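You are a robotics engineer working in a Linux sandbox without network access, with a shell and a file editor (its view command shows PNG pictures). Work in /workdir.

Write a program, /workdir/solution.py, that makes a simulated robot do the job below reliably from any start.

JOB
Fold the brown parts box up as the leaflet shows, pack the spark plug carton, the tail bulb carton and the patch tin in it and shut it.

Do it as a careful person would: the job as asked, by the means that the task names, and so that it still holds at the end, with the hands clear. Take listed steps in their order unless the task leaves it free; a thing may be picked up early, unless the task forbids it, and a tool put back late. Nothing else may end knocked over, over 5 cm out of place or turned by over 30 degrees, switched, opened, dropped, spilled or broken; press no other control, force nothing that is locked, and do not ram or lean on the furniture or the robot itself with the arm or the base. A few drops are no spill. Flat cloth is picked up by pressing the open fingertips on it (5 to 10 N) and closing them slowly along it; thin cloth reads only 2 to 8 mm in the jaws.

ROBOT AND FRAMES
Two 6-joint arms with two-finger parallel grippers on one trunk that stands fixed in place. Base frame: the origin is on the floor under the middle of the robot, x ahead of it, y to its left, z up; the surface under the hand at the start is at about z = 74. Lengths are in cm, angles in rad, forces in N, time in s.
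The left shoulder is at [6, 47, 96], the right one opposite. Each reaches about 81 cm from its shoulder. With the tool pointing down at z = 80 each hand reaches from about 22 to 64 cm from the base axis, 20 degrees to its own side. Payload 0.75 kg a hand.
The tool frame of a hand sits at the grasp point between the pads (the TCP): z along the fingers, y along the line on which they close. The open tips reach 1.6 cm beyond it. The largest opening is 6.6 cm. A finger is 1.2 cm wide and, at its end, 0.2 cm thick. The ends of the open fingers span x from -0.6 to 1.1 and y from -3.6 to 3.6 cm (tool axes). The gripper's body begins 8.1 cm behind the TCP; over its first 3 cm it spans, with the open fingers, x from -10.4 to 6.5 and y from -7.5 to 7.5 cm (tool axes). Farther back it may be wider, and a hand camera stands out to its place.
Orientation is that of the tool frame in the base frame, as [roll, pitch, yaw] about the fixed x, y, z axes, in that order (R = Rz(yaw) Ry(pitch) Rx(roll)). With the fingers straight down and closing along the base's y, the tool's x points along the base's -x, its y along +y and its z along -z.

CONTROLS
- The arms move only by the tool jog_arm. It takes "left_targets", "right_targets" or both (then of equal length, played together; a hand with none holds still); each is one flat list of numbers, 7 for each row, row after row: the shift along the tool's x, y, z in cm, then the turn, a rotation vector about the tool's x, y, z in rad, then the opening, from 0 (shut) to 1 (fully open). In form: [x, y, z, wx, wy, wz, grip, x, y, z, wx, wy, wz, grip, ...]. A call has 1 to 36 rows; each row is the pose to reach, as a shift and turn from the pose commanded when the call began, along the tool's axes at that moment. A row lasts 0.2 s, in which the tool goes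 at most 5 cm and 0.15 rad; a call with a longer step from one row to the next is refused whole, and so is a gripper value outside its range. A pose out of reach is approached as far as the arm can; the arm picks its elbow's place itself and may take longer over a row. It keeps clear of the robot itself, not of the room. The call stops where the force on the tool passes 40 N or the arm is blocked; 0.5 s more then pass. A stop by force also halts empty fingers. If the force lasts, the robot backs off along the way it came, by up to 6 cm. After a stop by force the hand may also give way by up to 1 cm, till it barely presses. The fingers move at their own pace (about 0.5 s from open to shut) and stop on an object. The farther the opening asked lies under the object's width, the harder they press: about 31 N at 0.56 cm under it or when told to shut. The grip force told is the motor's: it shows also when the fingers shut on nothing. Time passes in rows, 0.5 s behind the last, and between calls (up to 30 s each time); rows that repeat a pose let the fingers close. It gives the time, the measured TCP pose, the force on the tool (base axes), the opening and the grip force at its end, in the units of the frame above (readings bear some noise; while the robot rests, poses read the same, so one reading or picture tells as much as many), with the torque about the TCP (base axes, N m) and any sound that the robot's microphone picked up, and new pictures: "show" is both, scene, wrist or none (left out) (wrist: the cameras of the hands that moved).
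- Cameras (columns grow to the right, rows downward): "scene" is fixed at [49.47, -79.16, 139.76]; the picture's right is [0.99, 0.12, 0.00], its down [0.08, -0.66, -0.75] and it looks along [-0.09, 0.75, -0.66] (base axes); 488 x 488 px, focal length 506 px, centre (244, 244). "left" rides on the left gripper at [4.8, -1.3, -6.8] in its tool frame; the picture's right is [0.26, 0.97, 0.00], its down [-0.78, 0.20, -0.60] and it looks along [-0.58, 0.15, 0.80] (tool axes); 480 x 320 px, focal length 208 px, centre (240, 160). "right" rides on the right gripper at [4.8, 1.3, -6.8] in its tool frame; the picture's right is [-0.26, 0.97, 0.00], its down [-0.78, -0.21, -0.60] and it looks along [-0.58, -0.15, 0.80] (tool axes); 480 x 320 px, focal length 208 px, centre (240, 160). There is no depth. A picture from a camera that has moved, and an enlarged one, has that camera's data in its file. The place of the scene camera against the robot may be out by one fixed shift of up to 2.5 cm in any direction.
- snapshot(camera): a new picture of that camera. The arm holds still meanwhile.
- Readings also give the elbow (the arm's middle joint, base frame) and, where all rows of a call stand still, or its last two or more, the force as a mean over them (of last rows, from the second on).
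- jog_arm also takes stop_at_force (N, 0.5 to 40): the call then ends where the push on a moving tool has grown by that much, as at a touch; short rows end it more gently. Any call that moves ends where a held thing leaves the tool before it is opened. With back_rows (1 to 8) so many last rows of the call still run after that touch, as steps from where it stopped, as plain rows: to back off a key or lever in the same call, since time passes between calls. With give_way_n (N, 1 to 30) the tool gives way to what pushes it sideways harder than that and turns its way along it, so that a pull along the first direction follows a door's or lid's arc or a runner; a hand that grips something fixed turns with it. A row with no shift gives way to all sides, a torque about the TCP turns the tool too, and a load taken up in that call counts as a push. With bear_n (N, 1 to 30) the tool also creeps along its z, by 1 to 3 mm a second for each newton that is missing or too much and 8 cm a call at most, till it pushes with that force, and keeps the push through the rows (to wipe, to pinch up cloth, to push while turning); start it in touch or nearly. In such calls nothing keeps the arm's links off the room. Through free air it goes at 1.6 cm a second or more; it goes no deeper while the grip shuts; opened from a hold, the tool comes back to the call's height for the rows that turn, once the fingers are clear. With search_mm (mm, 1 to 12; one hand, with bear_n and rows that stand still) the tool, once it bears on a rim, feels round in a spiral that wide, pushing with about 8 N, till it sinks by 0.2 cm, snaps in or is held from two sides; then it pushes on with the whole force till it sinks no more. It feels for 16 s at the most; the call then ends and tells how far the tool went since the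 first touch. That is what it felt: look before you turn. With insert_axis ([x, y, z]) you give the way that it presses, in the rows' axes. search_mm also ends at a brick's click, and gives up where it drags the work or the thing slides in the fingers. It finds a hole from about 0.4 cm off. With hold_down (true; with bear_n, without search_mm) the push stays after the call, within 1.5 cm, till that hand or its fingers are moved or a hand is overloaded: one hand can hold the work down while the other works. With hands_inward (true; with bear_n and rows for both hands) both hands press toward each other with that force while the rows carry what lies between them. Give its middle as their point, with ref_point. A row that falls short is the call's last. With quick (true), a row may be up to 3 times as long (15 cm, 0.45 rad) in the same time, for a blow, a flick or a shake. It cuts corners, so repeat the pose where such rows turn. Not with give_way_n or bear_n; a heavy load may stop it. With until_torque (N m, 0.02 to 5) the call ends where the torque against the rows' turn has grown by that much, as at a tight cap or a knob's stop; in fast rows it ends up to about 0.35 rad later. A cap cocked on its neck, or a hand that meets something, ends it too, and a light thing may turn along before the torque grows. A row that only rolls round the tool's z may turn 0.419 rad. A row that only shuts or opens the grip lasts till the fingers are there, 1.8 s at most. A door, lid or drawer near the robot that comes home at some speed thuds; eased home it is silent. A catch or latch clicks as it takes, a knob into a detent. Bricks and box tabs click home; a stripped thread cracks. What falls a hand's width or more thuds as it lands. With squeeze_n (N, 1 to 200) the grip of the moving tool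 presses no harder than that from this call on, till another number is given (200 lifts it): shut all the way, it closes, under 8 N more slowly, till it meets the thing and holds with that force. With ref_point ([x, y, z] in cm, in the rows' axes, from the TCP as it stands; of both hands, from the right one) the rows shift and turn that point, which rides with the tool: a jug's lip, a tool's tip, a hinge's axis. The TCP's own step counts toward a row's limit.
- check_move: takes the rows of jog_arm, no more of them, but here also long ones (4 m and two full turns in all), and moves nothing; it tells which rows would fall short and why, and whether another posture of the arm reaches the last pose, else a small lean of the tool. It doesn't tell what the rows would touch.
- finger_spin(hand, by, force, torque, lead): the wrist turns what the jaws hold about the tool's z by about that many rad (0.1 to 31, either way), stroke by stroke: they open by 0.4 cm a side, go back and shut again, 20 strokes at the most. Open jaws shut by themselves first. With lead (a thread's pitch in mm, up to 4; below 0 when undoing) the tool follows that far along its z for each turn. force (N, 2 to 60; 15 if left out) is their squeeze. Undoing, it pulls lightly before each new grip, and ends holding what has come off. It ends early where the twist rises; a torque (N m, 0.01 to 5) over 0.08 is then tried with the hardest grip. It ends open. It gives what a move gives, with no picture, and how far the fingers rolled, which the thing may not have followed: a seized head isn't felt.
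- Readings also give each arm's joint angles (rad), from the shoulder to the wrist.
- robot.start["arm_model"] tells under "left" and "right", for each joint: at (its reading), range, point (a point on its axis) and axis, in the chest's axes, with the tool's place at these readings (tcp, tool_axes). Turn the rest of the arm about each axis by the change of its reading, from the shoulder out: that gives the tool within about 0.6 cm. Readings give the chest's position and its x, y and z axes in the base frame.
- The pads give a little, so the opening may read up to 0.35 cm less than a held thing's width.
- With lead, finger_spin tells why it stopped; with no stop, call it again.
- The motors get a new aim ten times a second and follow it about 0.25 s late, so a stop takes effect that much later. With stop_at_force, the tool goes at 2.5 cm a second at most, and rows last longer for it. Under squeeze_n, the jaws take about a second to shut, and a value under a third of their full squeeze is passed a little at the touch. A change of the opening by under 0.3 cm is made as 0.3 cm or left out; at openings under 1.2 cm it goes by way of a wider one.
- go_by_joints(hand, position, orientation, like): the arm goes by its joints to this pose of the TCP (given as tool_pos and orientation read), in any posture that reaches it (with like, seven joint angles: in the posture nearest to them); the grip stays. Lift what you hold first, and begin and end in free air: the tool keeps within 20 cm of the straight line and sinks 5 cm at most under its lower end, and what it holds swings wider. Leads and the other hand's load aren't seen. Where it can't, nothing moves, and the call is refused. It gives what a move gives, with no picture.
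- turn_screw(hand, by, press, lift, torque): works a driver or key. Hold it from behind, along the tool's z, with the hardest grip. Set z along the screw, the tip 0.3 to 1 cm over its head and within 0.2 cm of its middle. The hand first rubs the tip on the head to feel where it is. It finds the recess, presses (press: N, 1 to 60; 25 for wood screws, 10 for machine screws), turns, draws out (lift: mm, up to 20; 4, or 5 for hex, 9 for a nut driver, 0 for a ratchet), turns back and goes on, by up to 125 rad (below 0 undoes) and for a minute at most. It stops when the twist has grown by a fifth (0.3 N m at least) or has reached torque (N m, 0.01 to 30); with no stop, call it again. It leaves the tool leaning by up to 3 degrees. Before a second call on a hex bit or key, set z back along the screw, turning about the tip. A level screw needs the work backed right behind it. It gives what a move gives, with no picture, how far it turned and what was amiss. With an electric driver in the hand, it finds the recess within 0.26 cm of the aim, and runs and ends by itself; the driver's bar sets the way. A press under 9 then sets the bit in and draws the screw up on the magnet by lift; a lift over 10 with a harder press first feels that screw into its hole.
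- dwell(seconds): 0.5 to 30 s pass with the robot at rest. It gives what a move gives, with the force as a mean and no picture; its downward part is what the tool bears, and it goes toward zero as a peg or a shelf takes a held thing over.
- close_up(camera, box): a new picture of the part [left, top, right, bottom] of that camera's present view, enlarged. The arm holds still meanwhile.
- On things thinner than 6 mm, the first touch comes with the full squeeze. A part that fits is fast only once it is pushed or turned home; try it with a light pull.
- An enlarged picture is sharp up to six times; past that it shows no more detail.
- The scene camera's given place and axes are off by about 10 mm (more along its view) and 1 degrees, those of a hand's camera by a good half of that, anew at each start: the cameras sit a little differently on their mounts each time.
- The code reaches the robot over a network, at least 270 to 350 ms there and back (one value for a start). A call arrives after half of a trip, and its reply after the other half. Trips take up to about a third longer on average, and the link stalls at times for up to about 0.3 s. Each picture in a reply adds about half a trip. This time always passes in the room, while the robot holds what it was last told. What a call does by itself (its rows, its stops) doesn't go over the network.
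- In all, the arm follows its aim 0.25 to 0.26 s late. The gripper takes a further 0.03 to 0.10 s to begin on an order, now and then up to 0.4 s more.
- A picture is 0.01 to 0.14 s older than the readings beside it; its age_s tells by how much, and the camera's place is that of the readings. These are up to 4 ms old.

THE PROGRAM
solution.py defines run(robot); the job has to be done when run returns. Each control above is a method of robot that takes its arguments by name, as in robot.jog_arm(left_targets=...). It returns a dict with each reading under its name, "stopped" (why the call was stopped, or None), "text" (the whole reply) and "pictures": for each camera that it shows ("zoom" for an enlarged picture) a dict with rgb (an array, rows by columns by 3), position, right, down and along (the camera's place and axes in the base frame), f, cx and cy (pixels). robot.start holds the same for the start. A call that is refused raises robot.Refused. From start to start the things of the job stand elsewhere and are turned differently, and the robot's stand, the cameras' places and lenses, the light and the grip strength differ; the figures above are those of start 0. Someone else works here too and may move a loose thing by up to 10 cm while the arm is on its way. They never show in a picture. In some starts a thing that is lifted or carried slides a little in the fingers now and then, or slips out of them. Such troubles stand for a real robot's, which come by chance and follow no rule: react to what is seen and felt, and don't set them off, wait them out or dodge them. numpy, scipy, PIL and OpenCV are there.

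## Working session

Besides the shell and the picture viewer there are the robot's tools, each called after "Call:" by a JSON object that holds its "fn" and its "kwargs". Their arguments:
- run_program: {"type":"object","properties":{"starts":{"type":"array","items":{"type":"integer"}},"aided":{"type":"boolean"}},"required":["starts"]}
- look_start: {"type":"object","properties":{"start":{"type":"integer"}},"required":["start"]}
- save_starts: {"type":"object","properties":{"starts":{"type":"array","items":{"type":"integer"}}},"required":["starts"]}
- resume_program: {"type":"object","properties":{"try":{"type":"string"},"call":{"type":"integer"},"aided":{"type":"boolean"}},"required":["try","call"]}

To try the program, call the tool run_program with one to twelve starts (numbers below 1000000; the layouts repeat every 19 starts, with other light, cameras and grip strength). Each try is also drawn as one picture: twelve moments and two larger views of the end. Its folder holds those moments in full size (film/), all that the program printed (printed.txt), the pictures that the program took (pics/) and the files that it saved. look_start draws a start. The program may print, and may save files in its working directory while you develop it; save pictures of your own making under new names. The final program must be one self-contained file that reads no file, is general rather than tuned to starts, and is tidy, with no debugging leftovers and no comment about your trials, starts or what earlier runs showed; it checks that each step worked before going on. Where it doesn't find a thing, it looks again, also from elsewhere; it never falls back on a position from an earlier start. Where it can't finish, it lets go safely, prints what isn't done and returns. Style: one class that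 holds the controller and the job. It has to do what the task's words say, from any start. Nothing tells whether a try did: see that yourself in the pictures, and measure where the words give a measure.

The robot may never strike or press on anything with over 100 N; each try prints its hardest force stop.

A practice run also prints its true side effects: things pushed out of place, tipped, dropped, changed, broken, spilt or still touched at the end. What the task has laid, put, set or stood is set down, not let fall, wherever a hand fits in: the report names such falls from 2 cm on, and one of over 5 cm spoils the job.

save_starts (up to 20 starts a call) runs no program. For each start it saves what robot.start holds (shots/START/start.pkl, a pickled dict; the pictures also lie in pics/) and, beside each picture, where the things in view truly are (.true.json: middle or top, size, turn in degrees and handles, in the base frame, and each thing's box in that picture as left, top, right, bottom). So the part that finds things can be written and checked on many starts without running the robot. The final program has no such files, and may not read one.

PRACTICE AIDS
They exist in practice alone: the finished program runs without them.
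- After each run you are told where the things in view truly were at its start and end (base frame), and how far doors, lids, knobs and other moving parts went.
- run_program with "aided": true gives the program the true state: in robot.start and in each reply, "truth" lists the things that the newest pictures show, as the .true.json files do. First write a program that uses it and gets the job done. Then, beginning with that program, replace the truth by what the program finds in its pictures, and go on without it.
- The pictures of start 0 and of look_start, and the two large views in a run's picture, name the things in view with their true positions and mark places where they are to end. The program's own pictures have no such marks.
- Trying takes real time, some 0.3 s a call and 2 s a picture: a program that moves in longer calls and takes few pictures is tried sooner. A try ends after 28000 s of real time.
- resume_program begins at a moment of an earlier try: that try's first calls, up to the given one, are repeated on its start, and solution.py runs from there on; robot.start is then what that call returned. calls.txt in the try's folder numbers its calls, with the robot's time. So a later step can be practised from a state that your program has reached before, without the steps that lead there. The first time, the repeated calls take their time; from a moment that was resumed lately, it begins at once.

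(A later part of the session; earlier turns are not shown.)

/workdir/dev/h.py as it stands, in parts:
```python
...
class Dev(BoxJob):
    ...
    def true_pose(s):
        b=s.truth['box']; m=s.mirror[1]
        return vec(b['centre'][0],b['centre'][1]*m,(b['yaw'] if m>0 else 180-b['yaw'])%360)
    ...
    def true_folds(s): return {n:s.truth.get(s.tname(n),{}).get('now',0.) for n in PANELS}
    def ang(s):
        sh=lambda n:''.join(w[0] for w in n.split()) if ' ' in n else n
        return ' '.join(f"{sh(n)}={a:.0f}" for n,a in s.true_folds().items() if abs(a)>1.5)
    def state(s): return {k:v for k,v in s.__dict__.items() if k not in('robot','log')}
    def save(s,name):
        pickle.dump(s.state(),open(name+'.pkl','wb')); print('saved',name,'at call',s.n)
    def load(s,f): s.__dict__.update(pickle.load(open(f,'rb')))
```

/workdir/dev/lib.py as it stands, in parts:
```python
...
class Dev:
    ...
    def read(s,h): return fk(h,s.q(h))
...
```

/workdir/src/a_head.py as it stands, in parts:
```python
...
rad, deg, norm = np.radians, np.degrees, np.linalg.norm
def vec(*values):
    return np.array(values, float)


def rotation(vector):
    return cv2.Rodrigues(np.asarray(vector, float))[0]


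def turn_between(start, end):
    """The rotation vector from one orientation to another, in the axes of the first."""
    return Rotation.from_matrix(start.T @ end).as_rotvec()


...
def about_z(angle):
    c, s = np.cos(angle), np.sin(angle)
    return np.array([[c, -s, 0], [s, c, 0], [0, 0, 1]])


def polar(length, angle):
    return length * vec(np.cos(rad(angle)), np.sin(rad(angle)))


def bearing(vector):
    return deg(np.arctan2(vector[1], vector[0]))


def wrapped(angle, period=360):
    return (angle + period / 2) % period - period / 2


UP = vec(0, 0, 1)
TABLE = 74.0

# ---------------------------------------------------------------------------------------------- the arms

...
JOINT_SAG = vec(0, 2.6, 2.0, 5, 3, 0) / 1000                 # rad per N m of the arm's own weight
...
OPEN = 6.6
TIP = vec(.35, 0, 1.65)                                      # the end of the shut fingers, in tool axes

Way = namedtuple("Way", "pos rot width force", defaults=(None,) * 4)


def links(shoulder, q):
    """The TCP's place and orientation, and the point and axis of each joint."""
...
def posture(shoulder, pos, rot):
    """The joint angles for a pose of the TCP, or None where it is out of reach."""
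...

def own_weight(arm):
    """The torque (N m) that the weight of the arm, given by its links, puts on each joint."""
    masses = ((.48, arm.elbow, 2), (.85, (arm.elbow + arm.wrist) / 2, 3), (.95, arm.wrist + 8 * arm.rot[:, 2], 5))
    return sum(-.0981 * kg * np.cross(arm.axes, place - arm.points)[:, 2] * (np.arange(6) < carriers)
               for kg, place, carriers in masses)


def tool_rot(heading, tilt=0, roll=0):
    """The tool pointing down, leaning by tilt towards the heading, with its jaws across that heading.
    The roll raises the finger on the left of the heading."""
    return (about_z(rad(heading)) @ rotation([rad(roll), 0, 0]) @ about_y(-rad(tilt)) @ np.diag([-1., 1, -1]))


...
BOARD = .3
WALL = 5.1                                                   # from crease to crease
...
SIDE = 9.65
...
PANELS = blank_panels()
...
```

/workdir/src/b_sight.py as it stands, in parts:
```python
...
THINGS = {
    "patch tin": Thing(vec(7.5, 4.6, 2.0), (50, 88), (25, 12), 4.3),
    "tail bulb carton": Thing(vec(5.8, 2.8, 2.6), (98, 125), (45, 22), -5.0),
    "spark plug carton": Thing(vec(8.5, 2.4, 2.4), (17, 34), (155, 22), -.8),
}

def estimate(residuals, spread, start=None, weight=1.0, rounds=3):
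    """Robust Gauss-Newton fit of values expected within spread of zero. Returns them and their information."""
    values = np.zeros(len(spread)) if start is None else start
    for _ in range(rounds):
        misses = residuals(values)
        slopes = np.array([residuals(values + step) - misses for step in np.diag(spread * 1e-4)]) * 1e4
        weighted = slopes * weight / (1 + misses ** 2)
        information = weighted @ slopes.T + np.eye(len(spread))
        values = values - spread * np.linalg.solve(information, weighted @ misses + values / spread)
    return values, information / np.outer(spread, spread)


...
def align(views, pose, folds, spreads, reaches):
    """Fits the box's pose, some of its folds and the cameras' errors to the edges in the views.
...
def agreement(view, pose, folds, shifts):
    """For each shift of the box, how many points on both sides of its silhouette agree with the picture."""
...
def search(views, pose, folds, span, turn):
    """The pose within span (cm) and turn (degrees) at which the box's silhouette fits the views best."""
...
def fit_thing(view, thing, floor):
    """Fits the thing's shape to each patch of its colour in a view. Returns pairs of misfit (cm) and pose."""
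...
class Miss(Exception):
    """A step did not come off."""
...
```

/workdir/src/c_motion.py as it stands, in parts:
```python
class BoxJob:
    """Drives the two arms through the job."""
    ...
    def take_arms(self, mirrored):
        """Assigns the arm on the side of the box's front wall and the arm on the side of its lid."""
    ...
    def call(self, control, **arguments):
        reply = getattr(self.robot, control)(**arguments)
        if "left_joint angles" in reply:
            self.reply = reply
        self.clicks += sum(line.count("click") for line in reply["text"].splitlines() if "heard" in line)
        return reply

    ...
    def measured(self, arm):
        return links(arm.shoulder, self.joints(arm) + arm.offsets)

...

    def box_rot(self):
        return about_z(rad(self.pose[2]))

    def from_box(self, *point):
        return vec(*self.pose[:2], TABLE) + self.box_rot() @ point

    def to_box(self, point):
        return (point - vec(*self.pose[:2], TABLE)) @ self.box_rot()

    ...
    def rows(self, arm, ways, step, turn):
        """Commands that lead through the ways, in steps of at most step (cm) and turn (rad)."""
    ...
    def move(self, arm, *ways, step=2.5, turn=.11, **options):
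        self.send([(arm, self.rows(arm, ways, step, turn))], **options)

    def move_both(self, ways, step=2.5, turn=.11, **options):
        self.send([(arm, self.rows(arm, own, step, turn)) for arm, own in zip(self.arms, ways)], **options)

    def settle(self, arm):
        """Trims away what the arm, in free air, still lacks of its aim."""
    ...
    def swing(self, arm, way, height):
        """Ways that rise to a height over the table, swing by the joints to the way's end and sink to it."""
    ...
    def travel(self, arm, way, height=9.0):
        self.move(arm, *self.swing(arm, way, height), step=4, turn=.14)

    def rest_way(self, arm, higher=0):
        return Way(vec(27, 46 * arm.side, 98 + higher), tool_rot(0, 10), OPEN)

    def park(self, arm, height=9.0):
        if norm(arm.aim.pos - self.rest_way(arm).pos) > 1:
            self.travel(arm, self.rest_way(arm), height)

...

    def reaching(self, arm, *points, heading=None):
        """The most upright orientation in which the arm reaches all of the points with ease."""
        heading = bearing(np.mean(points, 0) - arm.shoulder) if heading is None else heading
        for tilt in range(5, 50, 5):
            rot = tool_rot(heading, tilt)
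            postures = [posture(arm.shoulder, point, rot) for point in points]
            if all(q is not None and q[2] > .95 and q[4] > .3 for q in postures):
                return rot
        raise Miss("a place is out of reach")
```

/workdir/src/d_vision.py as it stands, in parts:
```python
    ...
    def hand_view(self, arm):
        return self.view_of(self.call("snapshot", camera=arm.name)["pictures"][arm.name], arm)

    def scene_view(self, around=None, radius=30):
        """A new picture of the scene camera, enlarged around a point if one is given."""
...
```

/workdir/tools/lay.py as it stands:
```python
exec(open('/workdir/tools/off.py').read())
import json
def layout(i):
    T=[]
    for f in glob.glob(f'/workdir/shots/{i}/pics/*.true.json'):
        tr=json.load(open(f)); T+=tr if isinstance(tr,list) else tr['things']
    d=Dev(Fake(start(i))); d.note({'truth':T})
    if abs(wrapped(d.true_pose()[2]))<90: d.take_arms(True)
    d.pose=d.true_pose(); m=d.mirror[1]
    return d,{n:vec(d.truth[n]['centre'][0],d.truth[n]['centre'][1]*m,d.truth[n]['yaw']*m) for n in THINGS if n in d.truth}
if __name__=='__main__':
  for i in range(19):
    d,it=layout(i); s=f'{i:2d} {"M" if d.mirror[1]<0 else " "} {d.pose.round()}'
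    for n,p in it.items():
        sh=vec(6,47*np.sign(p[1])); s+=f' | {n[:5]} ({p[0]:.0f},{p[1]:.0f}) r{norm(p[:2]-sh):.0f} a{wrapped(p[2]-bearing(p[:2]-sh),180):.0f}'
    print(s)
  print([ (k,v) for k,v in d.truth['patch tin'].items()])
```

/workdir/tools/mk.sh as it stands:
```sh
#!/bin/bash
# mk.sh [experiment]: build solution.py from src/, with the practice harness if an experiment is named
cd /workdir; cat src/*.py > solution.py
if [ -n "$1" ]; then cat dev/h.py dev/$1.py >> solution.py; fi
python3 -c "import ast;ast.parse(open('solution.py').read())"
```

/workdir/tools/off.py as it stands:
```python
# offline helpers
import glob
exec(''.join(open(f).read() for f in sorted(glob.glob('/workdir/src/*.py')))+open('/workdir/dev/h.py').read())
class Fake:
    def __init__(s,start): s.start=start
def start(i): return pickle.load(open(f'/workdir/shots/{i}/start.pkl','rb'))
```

```bash
cd /workdir; cat > src/f_look.py <<'E'
    # ------------------------------------------------------------------------------------ finding the box

    def fit_box(self, views, pose, sought):
        """Fits the box to views, starting from a pose; the sought folds may stand at any angle."""
        folds = dict(self.folds)
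        for name in sought:
            folds[name] = max(range(0, 141, 7), key=lambda angle: sum(
                agreement(view, pose, {**folds, name: angle}, np.zeros((1, 3)))[0] for view in views))
        loose = {name: 6.0 for name in PANELS if name in sought or folds[name] > 3}
        cameras = [vec(.04, .04, .04, .002, .002, .002) if view.arm else vec(.2, .2, .2, .001, .001, .001) for view in views]
        return align(views, pose, folds, (vec(2, 2, 5), loose, cameras), (1.4, .8, .4, .25))

    def look(self, arm=None, *sought):
        """Finds the box anew, with the scene camera and with a hand's camera."""
        views = [self.scene_view(self.from_box(0, 5, 3))] + [self.hand_view(arm) for arm in [arm] if arm]
        fit = self.fit_box(views, self.pose, ())
        if fit.share < .7:
            views += [self.scene_view(), *(self.hand_view(other) for other in self.arms if other is not arm)]
            far = self.fit_box(views[:2], search(views, self.pose, self.folds, 12, 30), ())
            fit = max(fit, far, key=lambda one: one.matched)
        if sought:
            fit = self.fit_box(views[:2], fit.pose, sought)
        if fit.share < .4:
            raise Miss("the box is not seen")
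        moved = norm(fit.pose[:2] - self.pose[:2])
        self.pose, self.folds = fit.pose, fit.folds
        return moved

    # --------------------------------------------------------------------------------- finding the things

    def spot(self, name, view, floor=0.0, worst=.36):
        """The pose of a thing in a view, or None."""
        misfit, place = min(fit_thing(view, THINGS[name], floor), key=lambda fit: fit[0], default=(worst, None))
        return place if misfit < worst else None

    def survey(self):
        """Views of the table, first as the arms stand and then from other places."""
        yield self.scene_view()
        for x, y, heading in ((27, 46, 0), (30, 25, 0), (38, 35, -35), (30, 30, 40)):
            for arm in self.arms:
                self.travel(arm, Way(vec(x, y * arm.side, 98), tool_rot(heading * arm.side, 5), OPEN), 20)
                yield self.hand_view(arm)
            yield self.scene_view()

    def locate(self, *names):
        """Looks for things until each of them has been seen."""
        missing = [name for name in names if self.places.get(name) is None]
        if missing:
            for view in self.survey():
                self.places.update({name: self.spot(name, view, worst=.3) for name in missing})
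                missing = [name for name in missing if self.places[name] is None]
                if not missing:
                    break
            else:
                raise Miss(f"the {missing[0]} was not found")
            for arm in self.arms:
                self.park(arm, 20)

    # --------------------------------------------------------------------------------- carrying the things

    def plan_carry(self, name, goals, most_roll):
        """The arm, the grasp and the set-down that take a thing to one of the goals (x, y, floor, heading)."""
        place = self.places[name]
        arm = self.front_arm if place[1] > 0 else self.lid_arm
        rolls = sorted(range(-most_roll, most_roll + 1, 6), key=abs)
        for roll in rolls:
            for x, y, floor, heading in goals:
                for tilt in (10, 5, 15, 0, 20, 25, -5, 30, -10):
                    for start, end in ((a, b) for a in (place[2], place[2] + 180) for b in (heading, heading + 180)):
                        ends = [Way(vec(*where, TABLE + low + GRIP_HEIGHT) - rot @ TIP, rot) for where, low, rot in (
                            (place[:2], 0, tool_rot(start, tilt, roll)), ((x, y), floor, tool_rot(end, tilt, roll)))]
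                        if all(at_ease(arm.shoulder, way.pos + up * UP, way.rot) for way in ends for up in (0, 7)):
                            return Record(arm=arm, grasp=ends[0], goal=ends[1])
        return None

    def carry(self, name, goals, height, most_roll=0):
        """Picks a thing up and sets it down at one of the goals. Tells whether it got there in the fingers."""
        breadth = THINGS[name].size[1]
        for _ in range(4):
            self.locate(name)
            expected, plan = self.places[name], self.plan_carry(name, goals, most_roll)
            if plan is None:
                return False
            arm, opening = plan.arm, min(OPEN, breadth + 2.6)
            self.park(self.other(arm))
            self.travel(arm, Way(plan.grasp.pos + 7 * UP, plan.grasp.rot, OPEN))
            self.settle(arm)
            place = self.places[name] = self.spot(name, self.hand_view(arm))
            if place is not None and norm(place[:2] - expected[:2]) < 2 and abs(wrapped(place[2] - expected[2], 180)) < 20:
                plan = self.plan_carry(name, goals, most_roll)
                if plan is not None and norm(turn_between(arm.aim.rot, plan.grasp.rot)) < .5:
                    break
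        else:
            return False
        self.move(arm, Way(plan.grasp.pos + 2.6 * UP, plan.grasp.rot, opening))
        self.settle(arm)
        self.move(arm, plan.grasp, step=1)
        self.move(arm, Way(width=0), rest=3, squeeze_n=7)
        held = abs(self.opening(arm) - breadth) < .6
        if held:
            self.move(arm, Way(plan.grasp.pos + height * UP), Way(plan.goal.pos + height * UP, plan.goal.rot), step=2)
            held = abs(self.opening(arm) - breadth) < .6
        self.places[name] = None
        if held:
            self.settle(arm)
            self.move(arm, Way(plan.goal.pos + UP), Way(plan.goal.pos - .1 * UP), step=.8, rest=2)
            tip = plan.goal.pos + plan.goal.rot @ TIP
            self.places[name] = vec(*tip[:2], bearing(plan.goal.rot[:, 1]) + 90)
        self.move(arm, Way(width=breadth + .9), rest=3)
        self.move(arm, Way(vec(*arm.aim.pos[:2], TABLE + 10)), step=1.5)
        return held

    def put_aside(self, name):
        """Takes a thing to a free spot beside the place where the box is folded."""
        for _ in range(4):
            self.locate(name)
            side = np.sign(self.places[name][1])
            others = [place for other, place in self.places.items() if other != name and place is not None]
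            spots = [vec(x, y * side) for y in (47, 50, 44) for x in (44, 50, 38, 54, 35)]
            goals = [(*spot, 0, 0) for spot in spots if all(norm(spot - place[:2]) > 9.5 for place in others)]
            if self.carry(name, goals, 3.3, most_roll=30):
                return
        raise Miss(f"the {name} could not be put aside")

    def clear_table(self):
        self.locate(*THINGS)
        for name in sorted(THINGS, key=lambda name: -abs(self.places[name][1])):
            self.locate(name)
            if -40 < self.places[name][1] < 42:
                self.put_aside(name)

E
cat > src/g_hand.py <<'E'
    # ------------------------------------------------------------------------------- holding and moving

    def hold(self, arm, x, y, rot, press=10, toe=TIP):
        """Presses the shut fingers on the board that lies flat at (X, Y)."""
        self.travel(arm, self.way(arm, (x, y, 8), rot, 0, toe=toe))
        self.move(arm, self.way(arm, (x, y, 1.3), rot, toe=toe))
        self.settle(arm)
        self.move(arm, *(self.way(arm, (x, y, BOARD), rot, force=(0, 0, -push), toe=toe) for push in (0, press)),
                  step=.5, rest=2)

    def lift_off(self, arm, height=8):
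        self.move(arm, Way(force=np.zeros(3)), Way(arm.aim.pos + height * UP))

    def let_go(self, arm, width=2.5, back=5):
        self.move(arm, Way(width=width, force=np.zeros(3)), rest=2)
        self.move(arm, Way(arm.aim.pos - back * arm.aim.rot[:, 2]))

    def carried(self, way, pose):
        """Where a way comes to if it rides with the box to a pose."""
        turn = about_z(rad(pose[2] - self.pose[2]))
        return Way(vec(*pose[:2], 0) + turn @ (way.pos - vec(*self.pose[:2], 0)), turn @ way.rot)

    def slide(self, arm, pose):
        """Draws the box over the table by the wall that the hand holds."""
        self.move(arm, self.carried(arm.aim, pose), step=1, turn=.05)
        self.settle(arm)
        self.pose = pose

    def drag(self, goal, press=6):
        """Draws the flat blank to a pose under two pressing fingertips."""
        for _ in range(5):
            change = vec(*(goal - self.pose)[:2], wrapped(goal[2] - self.pose[2]))
            if norm(change[:2]) < 1.2 and abs(change[2]) < 3.5:
                return
            plans = []
            for arm, y in zip(self.arms, (-6, 22)):
                x = min(range(-6, 7, 2), key=lambda x: abs(self.from_box(x, y, 0)[0] - 38))
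                start = Way(self.from_box(x, y, BOARD), np.eye(3))
                path = [self.carried(start, self.pose + change * part).pos for part in np.linspace(0, 1, 9)]
                rot = self.leaning(arm, path, 0)
                self.hold(arm, x, y, rot, press, HEEL)
                plans.append([Way(end - rot @ HEEL, force=press * (TABLE_FRICTION * (end - start) / norm(end - start) - UP))
                              for start, end in zip(path, path[1:])] + [Way(force=-press * UP)])
            self.move_both(plans, step=5, rest=3)
            self.move_both([[Way(force=np.zeros(3)), Way(arm.aim.pos + 10 * UP, width=OPEN)] for arm in self.arms])
            self.pose = self.pose + change
            self.look(self.front_arm)
        raise Miss("the flat box could not be drawn into place")

    # ------------------------------------------------------------------------------ working on one crease

    def crease_plane(self, arm, hinge, outward, heading, rolls=(0,), tilts=(8,)):
        """The upright plane across a crease in which a hand works. The hand leans towards the heading
        (in the box frame) by the tilt that goes with its roll."""
        return Record(arm=arm, hinge=vec(*hinge, 0), outward=vec(*polar(1, outward), 0), heading=heading,
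                      sense=np.sign(wrapped(outward - heading)), rolls=rolls, tilts=tilts)

    def in_plane(self, plane, toe, out, up, roll, span, press=0, width=None):
        """The way that puts a toe (INNER, OUTER or their MIDDLE) out from the crease and up from the table.
        The roll raises the outer finger; the toes lie a span apart, which is also asked of the jaws unless a width is."""
        tilt = np.interp(roll, plane.rolls, plane.tilts)
        return self.way(plane.arm, plane.hinge + plane.outward * out + UP * up,
                        tool_rot(self.pose[2] + plane.heading, tilt, roll * plane.sense), span if width is None else width,
                        (0, 0, -press), vec(.85 if tilt > 0 else -.15, toe * plane.sense * span / 2, TIP[2]))

    def work(self, plane, toe, *rows, **options):
        self.move(plane.arm, *(self.in_plane(plane, toe, *row) for row in rows), **options)

    def toe_at(self, plane, toe):
        """Where a toe is: out from the crease and up from the table."""
        arm, now = plane.arm, self.measured(plane.arm)
        offset = self.to_box(now.pos + now.rot @ vec(arm.toe[0], toe * plane.sense * self.opening(arm) / 2, TIP[2]))
        return vec((offset - plane.hinge) @ plane.outward, offset[2] - plane.hinge[2])

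    def outer_share(self, plane):
        """The part of the push on the table that the outer toe bears."""
        arm = plane.arm
        torque = vec(*self.reply[arm.name + "_ft_torque"]) * self.mirror * self.mirror[1]
        torque = 100 * torque @ self.box_rot() @ np.cross(plane.outward, UP)
        return .5 + torque / max(self.reply[arm.name + "_force"][2], 5) / max(self.opening(arm), 3)

    def peel(self, plane, length, top=32, squeeze=12, hold=0, press=20):
        """Lifts the edge of a flat panel off the table: the inner toe presses beside the crease,
        the outer one bears on the panel's edge, and the hand rolls."""
        arm, span = plane.arm, min(OPEN, length + 1.7)
        middle, roll = length + .4 - span / 2, -deg(BOARD / span)
        self.work(plane, MIDDLE, (middle, 1.2 + length * np.sin(rad(min(self.folds[plane.name], 15))), roll, span))
        self.settle(arm)
        self.work(plane, MIDDLE, (middle, .15, roll, span), (middle, .15, roll, span, press), step=.5, rest=2)
        for _ in range(5):
            share = self.outer_share(plane)
            if .15 < share < .6:
                break
            roll += -.8 if share <= .15 else .5
            self.work(plane, MIDDLE, (middle, .15, roll, span, press), rest=2)
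        plane.hinge[2] += self.toe_at(plane, OUTER)[1] + .08
        self.work(plane, MIDDLE, (middle + .1, .15, roll, span - .7, press), rest=3, squeeze_n=15)
        out, span = self.toe_at(plane, INNER)[0], self.opening(arm)
        width, radius = span - 1.1, span + out

        def across(angle):
            return np.sqrt(max(1, radius ** 2 - (out * np.sin(rad(angle))) ** 2)) - out * np.cos(rad(angle))

        self.work(plane, INNER, *((out + .1, BOARD, angle, across(angle), press * (1 - angle / 240), width)
                                  for angle in np.linspace(0, top, 6)), turn=.06, squeeze_n=squeeze)
        if hold and self.opening(arm) > across(top) - .35:
            self.call("dwell", seconds=hold)
        span = self.opening(arm)
        self.work(plane, INNER, (out, BOARD, top - 8, span, 3, width), (out, .4, top - 12, min(OPEN, span + .5)),
                  (out, .5, top - 14, min(OPEN, span + 1)), (out, .5, top - 14, OPEN), (out, .5, 0, OPEN))

    def wedge(self, plane, length):
        """Slides the outer finger under a lifted edge and closes on the panel while raising it."""
        def arc(angle, roll, span):
            edge = vec(0, .15) + polar(length, angle) + polar(.15, angle - 90)
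            return (*(edge + polar(1.4, roll - 96.5)), roll, span, 0, 0)

        self.work(plane, OUTER, (length + .9, 3, -10, OPEN))
        self.settle(plane.arm)
        self.work(plane, OUTER, (length + .7, .1, -10, OPEN), (length + .4, .1, -10, OPEN, 2), (length + .1, .1, -10, 5.6, 2),
                  (length, .1, -10, 4.8, 2), step=1, rest=2, squeeze_n=12)
        self.work(plane, OUTER, (length - .1, .1, -10, 3.7, 0, 0), rest=3)
        self.work(plane, OUTER, arc(30, -8, 2.4), step=.4)
        self.work(plane, OUTER, arc(50, -4, 1.3), arc(80, 0, .3), step=.4, rest=2, squeeze_n=20)

    def pinching(self, arm):
        return .12 < self.opening(arm) < .6

    def survey_crease(self, plane, length):
        """Hovers over a panel and finds the angle at which it stands."""
        for _ in range(3):
            self.travel(plane.arm, self.in_plane(plane, MIDDLE, length - 3, 8, 0, OPEN), 8)
            if self.look(plane.arm, plane.name) < 2:
                break
        return self.folds[plane.name]

    def catch(self, plane, length):
        """Gets a panel between the fingers and stands it upright."""
        arm = plane.arm
        for _ in range(7):
            angle = self.survey_crease(plane, length)
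            if angle < 13:
                self.peel(plane, length)
                continue
            if angle < 62:
                self.wedge(plane, length)
            else:
                roll, (out, up) = np.clip(angle - 90, -10, 10), polar(length - 1.5, angle)
                self.work(plane, MIDDLE, (out, up + 3, roll, 4))
                self.settle(arm)
                self.work(plane, MIDDLE, (out, up + .15, roll, 4), step=1)
                self.work(plane, MIDDLE, (out, up + .15, roll, 0), rest=3, squeeze_n=20)
            if self.pinching(arm):
                return
            self.let_go(arm, OPEN)
        raise Miss(f"the {plane.name} could not be lifted")

    def overfold(self, plane, length, beyond, seconds):
        """Bends the held panel inwards beyond upright, so that it springs back less, and stands it upright again."""
        def at(roll):
            return (*(vec(0, .15) + polar(length - 1.5, 90 + roll)), roll, 0)

        self.work(plane, MIDDLE, *map(at, np.linspace(0, beyond, 7)), turn=.07, rest=2)
        if seconds:
            self.call("dwell", seconds=seconds)
        self.work(plane, MIDDLE, *map(at, np.linspace(beyond, 0, 5)[1:]), turn=.1)

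E
cat > src/h_job.py <<'E'
    # ------------------------------------------------------------------------------------------- the job

    def fold_side(self, name, plane, then):
        """Creases a side wall until it stands by itself, and draws the box by it to the next pose."""
        plane.name = name
        for attempt in range(3):
            self.catch(plane, WALL)
            self.overfold(plane, WALL, 60 + attempt, 12)
            if self.pinching(plane.arm):
                self.slide(plane.arm, then)
            self.let_go(plane.arm)
            self.folds[name] = 85
            self.look(plane.arm, name)
            if self.folds[name] > 75 and norm(self.pose[:2] - then[:2]) < 2:
                return
        raise Miss(f"the {name} does not stand")

    def fold_sides(self):
        arm = self.front_arm
        self.drag(vec(44.5, 6, 180))
        self.park(self.lid_arm)
        self.fold_side("near side", self.crease_plane(arm, (SIDE, -3), 0, 90, (0, 40), (10, 30)), vec(41, 13, 180))
        self.fold_side("far side", self.crease_plane(arm, (-SIDE, -3), 180, 90, (-10, 0, 40), (28, 22, 3)), vec(37, 0, 180))

    def fold_ear(self, arm, hand, end):
        """Turns an ear in about its upright crease, beyond square."""
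        across, along = (1 if hand == "near" else -1), (1 if end == "back" else -1)
        name, lean = f"{hand} {end} ear", 3 / np.tan(rad(self.folds[f"{hand} side"]))

        def outward(angle):
            return vec(-across * np.sin(rad(angle)), along * np.cos(rad(angle)), 0)

        sense = np.sign(self.box_rot() @ outward(80) @ (self.from_box(9 * across, 7 * along, 0) - arm.shoulder))

        def way(angle, width=0, up=3.2, aside=0):
            rot = tool_rot(self.pose[2] + bearing(sense * outward(angle)))
            return self.way(arm, vec(across * (SIDE + .1 + aside), along * 7.3, up) + 3.6 * outward(angle), rot, width)

        self.travel(arm, way(0, 3.5, 8, lean), 8)
        self.settle(arm)
        self.move(arm, way(0, 3.5, 3, lean))
        self.move(arm, way(0, 0, 3, lean), rest=2, squeeze_n=12)
        self.move(arm, *(way(angle) for angle in np.linspace(15, 152, 10)), turn=.14, rest=2)
        self.call("dwell", seconds=4)
        held = self.pinching(arm)
        self.move(arm, *(way(angle) for angle in np.linspace(137, 95, 4)), turn=.14)
        self.move(arm, way(95, 3), way(95, 3), way(95, 3, 9))
        self.folds[name] = 90
        if not held:
            raise Miss(f"the {name} slipped")

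    def fold_ears(self):
        for arm, end, held in ((self.front_arm, "front", 20), (self.lid_arm, "back", -15)):
            holder = self.other(arm)
            self.hold(holder, 0, held, self.leaning(holder, [self.from_box(0, held, 0)]), toe=HEEL)
            for hand in ("near", "far"):
                self.look(arm)
                self.fold_ear(arm, hand, end)
            self.lift_off(holder)
        self.park(self.lid_arm)
        self.look(self.front_arm)

E
python3 - <<'E'
s=open('/workdir/src/c_motion.py').read()
i=s.index('    def reaching')
s=s[:i]+'''    def leaning(self, arm, points, heading=None):
        """The most upright orientation, leaning away from the shoulder, in which the arm reaches points with ease."""
        away = bearing(np.mean(points, 0) - arm.shoulder)
        heading = away if heading is None else heading
        for lean in range(8, 50, 4):
            rot = tool_rot(heading, *polar(lean, away - heading))
            if all(at_ease(arm.shoulder, point - rot @ TIP, rot) for point in points):
                return rot
        raise Miss("a place is out of reach")

'''
s=s.replace('''    def box_rot(self):''','''    def other(self, arm):
        return self.lid_arm if arm is self.front_arm else self.front_arm

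    def box_rot(self):''')
open('/workdir/src/c_motion.py','w').write(s)
s=open('/workdir/src/a_head.py').read()
s=s.replace('''
Way = namedtuple''','''HEEL = vec(.85, 0, 1.65)                                     # their lowest corner while the tool leans forwards
INNER, MIDDLE, OUTER = -1, 0, 1

Way = namedtuple''').replace('''def own_weight''','''def at_ease(shoulder, pos, rot):
    """Whether the arm takes a pose with its elbow and its wrist well bent and its wrist not wound up."""
    q = posture(shoulder, pos, rot)
    return q is not None and q[2] > .85 and q[1] < 1.1 and .3 < q[4] < 2 and abs(q[3]) < 1.2 and abs(q[5]) < 2


def own_weight''').replace("TABLE = 74.0\n","TABLE = 74.0\nTABLE_FRICTION = .35\n")
open('/workdir/src/a_head.py','w').write(s)
s=open('/workdir/src/b_sight.py').read()
s=s.replace('''def estimate''','''GRIP_HEIGHT = 1.0                                            # of the fingertips over a thing's underside


def estimate''',1).replace('}\n\n\nGRIP','}\nGRIP')
open('/workdir/src/b_sight.py','w').write(s)
E
cat >> dev/h.py <<'E'
    def diag(s):
        if 'box' not in s.seen: return s.ang()
        e=s.true_pose(); return f"{s.ang()} box({e[0]:.1f},{e[1]:.1f},{e[2]:.0f})t{s.truth['box']['tilt']}"
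    def say(s,*a): print(f"{s.n:3d}",*a)
    def look(s,arm=None,*sought):
        if s.keep: s.kept=[]
        r=super().look(arm,*sought); t=s.true_folds(); e=s.pose-s.true_pose(); e[2]=wrapped(e[2])
        s.say('look',sought,'moved %.1f'%r,'pose',s.pose.round(1),'err',e.round(2),'share %.2f'%s.lastfit.share,' '.join(f"{''.join(w[0] for w in n.split()) if ' ' in n else n}={s.folds[n]:.0f}/{t[n]:.0f}" for n in PANELS if s.folds[n]>3 or t[n]>3)); return r
    keep=False
    def fit_box(s,*a):
        s.lastfit=super().fit_box(*a); return s.lastfit
    def work(s,plane,toe,*rows,**k):
        super().work(plane,toe,*rows,**k)
        if s.verbose: a=plane.arm; s.say('   ',np.array(rows[-1][:4],float),'in',s.toe_at(plane,-1),'out',s.toe_at(plane,1),'w',s.opening(a),'sh %.1f'%s.outer_share(plane),'F',(vec(*s.reply[a.name+'_force'])*s.mirror@s.box_rot()).round().astype(int),s.diag())
    verbose=True
    def carry(s,name,*a,**k):
        r=super().carry(name,*a,**k); t=s.truth[name]; s.say('carry',name,r,s.places[name],'true',t['centre'],t['yaw'],t['tilt']); return r
    def spot(s,name,view,*a,**k):
        r=super().spot(name,view,*a,**k); t=s.truth.get(name); m=s.mirror[1]
        if t: s.say('  spot',name,view.arm and view.arm.name,r if r is None else (r.round(1),(r[:2]-vec(t['centre'][0],t['centre'][1]*m)).round(2),round(wrapped(r[2]-t['yaw']*m,180))))
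        return r
    def zoom(s,*p,r=20): s.scene_view(s.from_box(*(p or (0,4,4))),r)
    def steps(s,names):
        for n in names.split():
            s.say('== ',n,'t=%.0f'%s.reply['clock'])
            try: getattr(s,n)()
            except (Miss,s.robot.Refused) as e:
                traceback.print_exc(file=sys.stdout,limit=-3); s.say('FAILED',n,e,s.diag()); s.zoom(r=30); return False
            s.say('done',n,s.diag()); s.save(n)
        return True
def resumed(robot,run,name):
    d=Dev(robot); d.load(f'/workdir/runs/{run}/{name}.pkl'); return d
E
sed -i "s/def state(s): return {k:v for k,v in s.__dict__.items() if k not in('robot','log')}/def state(s): return {k:v for k,v in s.__dict__.items() if k not in('robot','log','lastfit')}/" dev/h.py
cat > dev/x2.py <<'E'
def run(robot):
    Dev(robot).steps('find_blank calibrate clear_table fold_sides fold_ears')
E
tools/mk.sh x2
```

```text
(no output)
```

Call:
{"fn": "run_program", "kwargs": {"starts": [11,0], "aided": true}}

```text
start 11: the program crashed; ended at 9 s after 3 calls; force stops 0; side effects: none; picture: runs/072_start11/film.png
truly, at the start (base frame, cm): brown parts box middle [44.5, 6.3, 74.1], turned 180.0 degrees; spark plug carton middle [37.9, 43.3, 75.2], turned -113.0 degrees; brown parts box inside top [44.5, 6.1, 74.3], turned 180.0 degrees; tail bulb carton middle [64.9, 19.1, 75.3], turned 61.0 degrees; patch tin middle [54.6, -40.4, 75.0], turned -101.0 degrees; brown parts box right lid wing middle [33.2, -13.9, 74.1], turned to 0.0 degrees (shut 90.0, open 0.0); brown parts box right back ear middle [32.2, -3.8, 74.1], turned to 0.0 degrees (shut 90.0, open 0.0); brown parts box lid middle [44.3, -13.6, 74.1], turned to 0.0 degrees (shut 90.0, open 0.0);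 brown parts box right front ear middle [32.3, 16.6, 74.1], turned to -0.0 degrees (shut 90.0, open 0.0); brown parts box back wall middle [44.4, -3.9, 74.1], turned to -0.0 degrees (shut 90.0, open 0.0); brown parts box inner wall middle [44.6, 22.3, 74.1], turned to -0.0 degrees (shut 90.0, open 0.0); brown parts box lid flap middle [44.3, -22.9, 74.1], turned to 0.0 degrees (shut 90.0, open 0.0); brown parts box wall top middle [44.6, 19.4, 74.1], turned to -0.0 degrees (shut 90.0, open 0.0); brown parts box front wall middle [44.5, 16.5, 74.1], turned to -0.0 degrees (shut 90.0, open 0.0); brown parts box right side middle [32.3, 6.4, 74.1], turned to 0.0 degrees (shut 90.0, open 0.0); brown parts box left lid wing middle [55.5, -14.0, 74.1], turned to 0.0 degrees (shut 90.0, open 0.0)
truly, at the end (base frame, cm): brown parts box middle [44.5, 6.3, 74.1], turned 180.0 degrees; spark plug carton middle [37.9, 43.3, 75.2], turned -113.0 degrees; brown parts box inside top [44.5, 6.1, 74.3], turned 180.0 degrees; tail bulb carton middle [64.9, 19.1, 75.3], turned 61.0 degrees; patch tin middle [54.6, -40.4, 75.0], turned -101.0 degrees; brown parts box lid flap middle [44.3, -22.9, 74.1], turned to 0.0 degrees (shut 90.0, open 0.0); brown parts box inner wall middle [44.6, 22.3, 74.1], turned to -0.0 degrees (shut 90.0, open 0.0); brown parts box right front ear middle [32.3, 16.6, 74.1], turned to -0.0 degrees (shut 90.0, open 0.0); brown parts box wall top middle [44.6, 19.4, 74.1], turned to -0.0 degrees (shut 90.0, open 0.0); brown parts box right lid wing middle [33.2, -13.9, 74.1], turned to 0.0 degrees (shut 90.0, open 0.0); brown parts box front wall middle [44.5, 16.5, 74.1], turned to -0.0 degrees (shut 90.0, open 0.0); brown parts box lid middle [44.3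, -13.6, 74.1], turned to 0.0 degrees (shut 90.0, open 0.0)
truly, parts that move: brown parts box right lid wing turns from 90 (shut) to 0 (open) degrees: 0 at the start, 0 to 0 on the way, 0 at the end; brown parts box right back ear turns from 90 (shut) to 0 (open) degrees: 0 at the start, 0 to 0 on the way, 0 at the end; brown parts box lid turns from 90 (shut) to 0 (open) degrees: 0 at the start, 0 to 0 on the way, 0 at the end; brown parts box right front ear turns from 90 (shut) to 0 (open) degrees: -0 at the start, -0 to -0 on the way, -0 at the end; brown parts box back wall turns from 90 (shut) to 0 (open) degrees: -0 at the start, -0 to -0 on the way, -0 at the end; brown parts box inner wall turns from 90 (shut) to 0 (open) degrees: -0 at the start, -0 to -0 on the way, -0 at the end; brown parts box lid flap turns from 90 (shut) to 0 (open) degrees: 0 at the start, 0 to 0 on the way, 0 at the end; brown parts box wall top turns from 90 (shut) to 0 (open) degrees: -0 at the start, -0 to -0 on the way, -0 at the end
  0 ==  find_blank t=0
  3 done find_blank  box(44.5,6.3,180)t0
Traceback (most recent call last):
  File "solution.py", line 1175, in run
    Dev(robot).steps('find_blank calibrate clear_table fold_sides fold_ears')
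    ~~~~~~~~~~~~~~~~^^^^^^^^^^^^^^^^^^^^^^^^^^^^^^^^^^^^^^^^^^^^^^^^^^^^^^^^^
  File "solution.py", line 1170, in steps
    s.say('done',n,s.diag()); s.save(n)
                              ~~~~~~^^^
  File "solution.py", line 1140, in save
    pickle.dump(s.state(),open(name+'.pkl','wb')); print('saved',name,'at call',s.n)
    ~~~~~~~~~~~^^^^^^^^^^^^^^^^^^^^^^^^^^^^^^^^^^
_pickle.PicklingError: Can't pickle <class '<run_path>.Way'>: import of module '<run_path>' failed

start 0: the program crashed; ended at 10 s after 3 calls; force stops 0; side effects: none; picture: runs/072_start0/film.png
truly, at the start (base frame, cm): brown parts box middle [41.0, 0.4, 74.1], turned 140.0 degrees; spark plug carton middle [34.9, 30.4, 75.2], turned -156.0 degrees; brown parts box inside top [40.9, 0.3, 74.3], turned 140.0 degrees; tail bulb carton middle [50.9, 29.5, 75.3], turned -24.0 degrees; patch tin middle [48.5, -41.1, 75.0], turned -18.0 degrees; brown parts box back wall middle [34.4, -7.4, 74.1], turned to -0.0 degrees (shut 90.0, open 0.0); brown parts box lid middle [28.2, -14.9, 74.1], turned to -0.0 degrees (shut 90.0, open 0.0); brown parts box left back ear middle [43.9, -15.2, 74.1], turned to 0.0 degrees (shut 90.0, open 0.0); brown parts box left lid wing middle [36.6, -22.2, 74.1], turned to 0.0 degrees (shut 90.0, open 0.0); brown parts box right lid wing middle [19.5, -8.0, 74.1], turned to 0.0 degrees (shut 90.0, open 0.0); brown parts box right back ear middle [25.1, 0.4, 74.1], turned to 0.0 degrees (shut 90.0, open 0.0); brown parts box lid flap middle [22.3, -22.0, 74.1], turned to 0.0 degrees (shut 90.0, open 0.0); brown parts box right front ear middle [38.1, 16.1, 74.1], turned to -0.0 degrees (shut 90.0, open 0.0); brown parts box left side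 middle [50.4, -7.4, 74.1], turned to 0.0 degrees (shut 90.0, open 0.0); brown parts box right side middle [31.6, 8.3, 74.1], turned to 0.0 degrees (shut 90.0, open 0.0); brown parts box wall top middle [49.4, 10.5, 74.1], turned to -0.0 degrees (shut 90.0, open 0.0)
truly, at the end (base frame, cm): brown parts box middle [41.0, 0.4, 74.1], turned 140.0 degrees; spark plug carton middle [34.9, 30.4, 75.2], turned -156.0 degrees; brown parts box inside top [40.9, 0.3, 74.3], turned 140.0 degrees; tail bulb carton middle [50.9, 29.5, 75.3], turned -24.0 degrees; patch tin middle [48.5, -41.1, 75.0], turned -18.0 degrees; brown parts box lid flap middle [22.3, -22.0, 74.1], turned to 0.0 degrees (shut 90.0, open 0.0); brown parts box left lid wing middle [36.6, -22.2, 74.1], turned to 0.0 degrees (shut 90.0, open 0.0); brown parts box lid middle [28.2, -14.9, 74.1], turned to -0.0 degrees (shut 90.0, open 0.0); brown parts box right front ear middle [38.1, 16.1, 74.1], turned to -0.0 degrees (shut 90.0, open 0.0); brown parts box left back ear middle [43.9, -15.2, 74.1], turned to 0.0 degrees (shut 90.0, open 0.0); brown parts box right side middle [31.6, 8.3, 74.1], turned to 0.0 degrees (shut 90.0, open 0.0)
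truly, parts that move: brown parts box back wall turns from 90 (shut) to 0 (open) degrees: -0 at the start, -0 to -0 on the way, -0 at the end; brown parts box lid turns from 90 (shut) to 0 (open) degrees: -0 at the start, -0 to -0 on the way, -0 at the end; brown parts box left back ear turns from 90 (shut) to 0 (open) degrees: 0 at the start, 0 to 0 on the way, 0 at the end; brown parts box left lid wing turns from 90 (shut) to 0 (open) degrees: 0 at the start, 0 to 0 on the way, 0 at the end; brown parts box right lid wing turns from 90 (shut) to 0 (open) degrees: 0 at the start, 0 to 0 on the way, 0 at the end; brown parts box right back ear turns from 90 (shut) to 0 (open) degrees: 0 at the start, 0 to 0 on the way, 0 at the end; brown parts box lid flap turns from 90 (shut) to 0 (open) degrees: 0 at the start, 0 to 0 on the way, 0 at the end; brown parts box right front ear turns from 90 (shut) to 0 (open) degrees: -0 at the start, -0 to -0 on the way, -0 at the end
  0 ==  find_blank t=0
  3 done find_blank  box(41.0,0.4,140)t0
Traceback (most recent call last):
  File "solution.py", line 1175, in run
    Dev(robot).steps('find_blank calibrate clear_table fold_sides fold_ears')
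    ~~~~~~~~~~~~~~~~^^^^^^^^^^^^^^^^^^^^^^^^^^^^^^^^^^^^^^^^^^^^^^^^^^^^^^^^^
  File "solution.py", line 1170, in steps
    s.say('done',n,s.diag()); s.save(n)
                              ~~~~~~^^^
  File "solution.py", line 1140, in save
    pickle.dump(s.state(),open(name+'.pkl','wb')); print('saved',name,'at call',s.n)
    ~~~~~~~~~~~^^^^^^^^^^^^^^^^^^^^^^^^^^^^^^^^^^
_pickle.PicklingError: Can't pickle <class '<run_path>.Way'>: import of module '<run_path>' failed
```

```bash
cd /workdir; python3 - <<'E'
s=open('dev/h.py').read()
s=s.replace("TNAME=","import types; sys.modules['solmod']=types.ModuleType('solmod'); sys.modules['solmod'].Way=Way; Way.__module__='solmod'\nTNAME=",1)
open('dev/h.py','w').write(s)
E
cat > tools/mock.py <<'E'
_n=__name__; __name__='x'
exec(open('/workdir/tools/lay.py').read())
class MockRobot:
    class Refused(Exception): pass
    def __init__(s,st):
        s.start=st; s.r={k:v for k,v in st.items() if k!='pictures'}; s.warn=[]; s.where=''; s.cmd={}; s.t=0
        for h in('left','right'):
            now=links(s.sh(h),s.q(h)); s.cmd[h]=(now.pos,now.rot)
    def sh(s,h): return vec(6,47 if h=='left' else -47,96)
    def sg(s,h): return vec(-1,1,1,-1,1,-1) if h=='left' else np.ones(6)
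    def q(s,h): return vec(*s.r[h+'_joint angles'])[[0,1,3,4,5,6]]*s.sg(h)
    def jog_arm(s,**k):
        s.r=dict(s.r)
        for h in s.cmd:
            if h+'_targets' not in k: continue
            rows=np.array(k[h+'_targets']).reshape(-1,7); p,R=s.cmd[h]; q0=s.q(h); assert len(rows)<=36
            for r in rows:
                P,Q=p+R@r[:3],R@rotation(r[3:6]); q=posture(s.sh(h),P,Q)
                if q is None: s.warn.append((s.where,h,'unreach',P.round())); continue
                if abs(q-q0).max()>.4 or q[4]<.22 or q[2]<.7 or q[1]>1.15: s.warn.append((s.where,h,P.round(),q.round(2),round(abs(q-q0).max(),2)))
                q0=q
            s.cmd[h]=(P,Q); q=(q0+JOINT_SAG*own_weight(links(s.sh(h),q0)))*s.sg(h); s.r[h+'_joint angles']=[q[0],q[1],0,*q[2:]]; s.r[h+'_width']=r[6]*6.6; s.r[h+'_force']=[0,0,20]; s.r[h+'_ft_torque']=[0,0,0]
        s.t+=len(rows)*.2+.9; s.r.update(text='',stopped=None,clock=s.t); return s.r
    def dwell(s,seconds): s.t+=seconds; return s.r
class Mock(Dev):
    verbose=False; inhand=.25
    def say(s,*a): pass
    def save(s,n): pass
    def zoom(s,*a,**k): pass
    def look(s,*a): s.looks+=1; return 0
    looks=0
    def hand_view(s,a): return None
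    def scene_view(s,*a): return None
    def spot(s,name,*a,**k): return s.mockplaces[name]
    def settle(s,a): pass
    def opening(s,a): return max(s.inhand,s.reply[a.name+'_width'])
    def peel(s,plane,*a,**k): super().peel(plane,*a,**k); s.folds[plane.name]=20
    def carry(s,name,*a,**k):
        s.inhand=THINGS[name].size[1]; r=BoxJob.carry(s,name,*a,**k); s.inhand=.25; s.mockplaces[name]=s.places[name]; s.carried_log.append((name[:5],r,None if s.places[name] is None else s.places[name].round())); return r
    def toe_at(s,plane,toe):
        v=super().toe_at(plane,toe); return vec(v[0],max(v[1],-.08))
def mock(i,names,cls=Mock):
    d0,it=layout(i); rb=MockRobot(start(i)); d=cls(rb); d.carried_log=[]
    d.move_both([d.swing(a,d.rest_way(a),9) for a in d.arms],step=4,turn=.14)
    if d0.mirror[1]<0: d.take_arms(True)
    d.pose=d0.pose; d.mockplaces=dict(it); d.places=dict(it)
    for n in names.split():
        rb.where=n
        if not d.steps(n): break
    seen=set(); w=[x for x in rb.warn if x[:2] not in seen and not seen.add(x[:2])]
    print(i,'t=%.0f'%rb.t,'calls',d.n,'looks',d.looks,len(rb.warn),w,d.carried_log if '-c' in sys.argv else '')
if _n=='__main__':
    for i in eval(sys.argv[1]): mock(i,sys.argv[2])
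E
python3 tools/mock.py 'range(19)' 'clear_table fold_sides fold_ears' 2>&1 | cut -c1-400
```

```text
0 t=297 calls 100 looks 12 4 [('fold_sides', 'left', array([39.,  9., 77.]), array([-0.53,  1.17,  0.97, -0.92,  1.63,  1.01]), np.float64(0.07))] 
1 t=297 calls 100 looks 12 4 [('fold_sides', 'left', array([39.,  9., 77.]), array([-0.53,  1.17,  0.97, -0.92,  1.63,  1.01]), np.float64(0.07))] 
2 t=304 calls 101 looks 12 4 [('fold_sides', 'right', array([40., -9., 78.]), array([ 0.53,  1.15,  0.95,  0.93,  1.64, -1.01]), np.float64(0.07))] 
3 t=322 calls 109 looks 12 4 [('fold_sides', 'left', array([39.,  9., 77.]), array([-0.53,  1.17,  0.97, -0.92,  1.63,  1.01]), np.float64(0.07))] 
4 t=320 calls 109 looks 12 4 [('fold_sides', 'left', array([39.,  9., 77.]), array([-0.53,  1.17,  0.97, -0.93,  1.64,  1.01]), np.float64(0.07))] 
5 t=302 calls 101 looks 12 6 [('', 'right', array([ 29.,  -1., 105.]), array([1.11, 0.66, 0.63, 0.  , 1.88, 1.11]), np.float64(0.0)), ('fold_sides', 'left', array([39.,  9., 77.]), array([-0.53,  1.16,  0.97, -0.93,  1.64,  1.02]), np.float64(0.07))] 
6 t=323 calls 109 looks 12 4 [('fold_sides', 'left', array([39.,  9., 77.]), array([-0.53,  1.17,  0.97, -0.93,  1.64,  1.02]), np.float64(0.07))] 
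7 t=303 calls 101 looks 12 4 [('fold_sides', 'left', array([39.,  9., 77.]), array([-0.53,  1.16,  0.97, -0.93,  1.63,  1.02]), np.float64(0.07))] 
8 t=296 calls 100 looks 12 4 [('fold_sides', 'left', array([39.,  9., 77.]), array([-0.52,  1.17,  0.97, -0.92,  1.63,  1.01]), np.float64(0.07))] 
9 t=301 calls 101 looks 12 4 [('fold_sides', 'left', array([39.,  9., 77.]), array([-0.53,  1.16,  0.97, -0.93,  1.63,  1.02]), np.float64(0.07))] 
10 t=322 calls 110 looks 12 4 [('fold_sides', 'right', array([40., -9., 78.]), array([ 0.53,  1.15,  0.95,  0.93,  1.64, -1.01]), np.float64(0.07))] 
11 t=257 calls 83 looks 11 4 [('fold_sides', 'left', array([39., 10., 77.]), array([-0.52,  1.16,  0.98, -0.92,  1.63,  1.02]), np.float64(0.07))] 
12 t=318 calls 109 looks 12 4 [('fold_sides', 'right', array([40., -9., 78.]), array([ 0.53,  1.15,  0.95,  0.93,  1.64, -1.01]), np.float64(0.07))] 
13 t=281 calls 92 looks 12 4 [('fold_sides', 'left', array([39.,  9., 77.]), array([-0.53,  1.17,  0.97, -0.93,  1.64,  1.02]), np.float64(0.07))] 
14 t=320 calls 109 looks 12 4 [('fold_sides', 'right', array([40., -9., 78.]), array([ 0.53,  1.15,  0.95,  0.93,  1.64, -1.01]), np.float64(0.07))] 
15 t=321 calls 110 looks 12 4 [('fold_sides', 'left', array([39.,  9., 77.]), array([-0.53,  1.17,  0.97, -0.93,  1.64,  1.01]), np.float64(0.07))] 
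16 t=324 calls 109 looks 12 4 [('fold_sides', 'left', array([39.,  9., 77.]), array([-0.53,  1.17,  0.97, -0.93,  1.64,  1.02]), np.float64(0.07))] 
17 t=321 calls 109 looks 12 4 [('fold_sides', 'left', array([39.,  9., 77.]), array([-0.53,  1.17,  0.97, -0.93,  1.63,  1.01]), np.float64(0.07))] 
18 t=305 calls 101 looks 12 4 [('fold_sides', 'left', array([39.,  9., 77.]), array([-0.53,  1.17,  0.97, -0.93,  1.64,  1.01]), np.float64(0.07))] 
```

```bash
cd /workdir; tools/mk.sh x2
```

```text
(no output)
```

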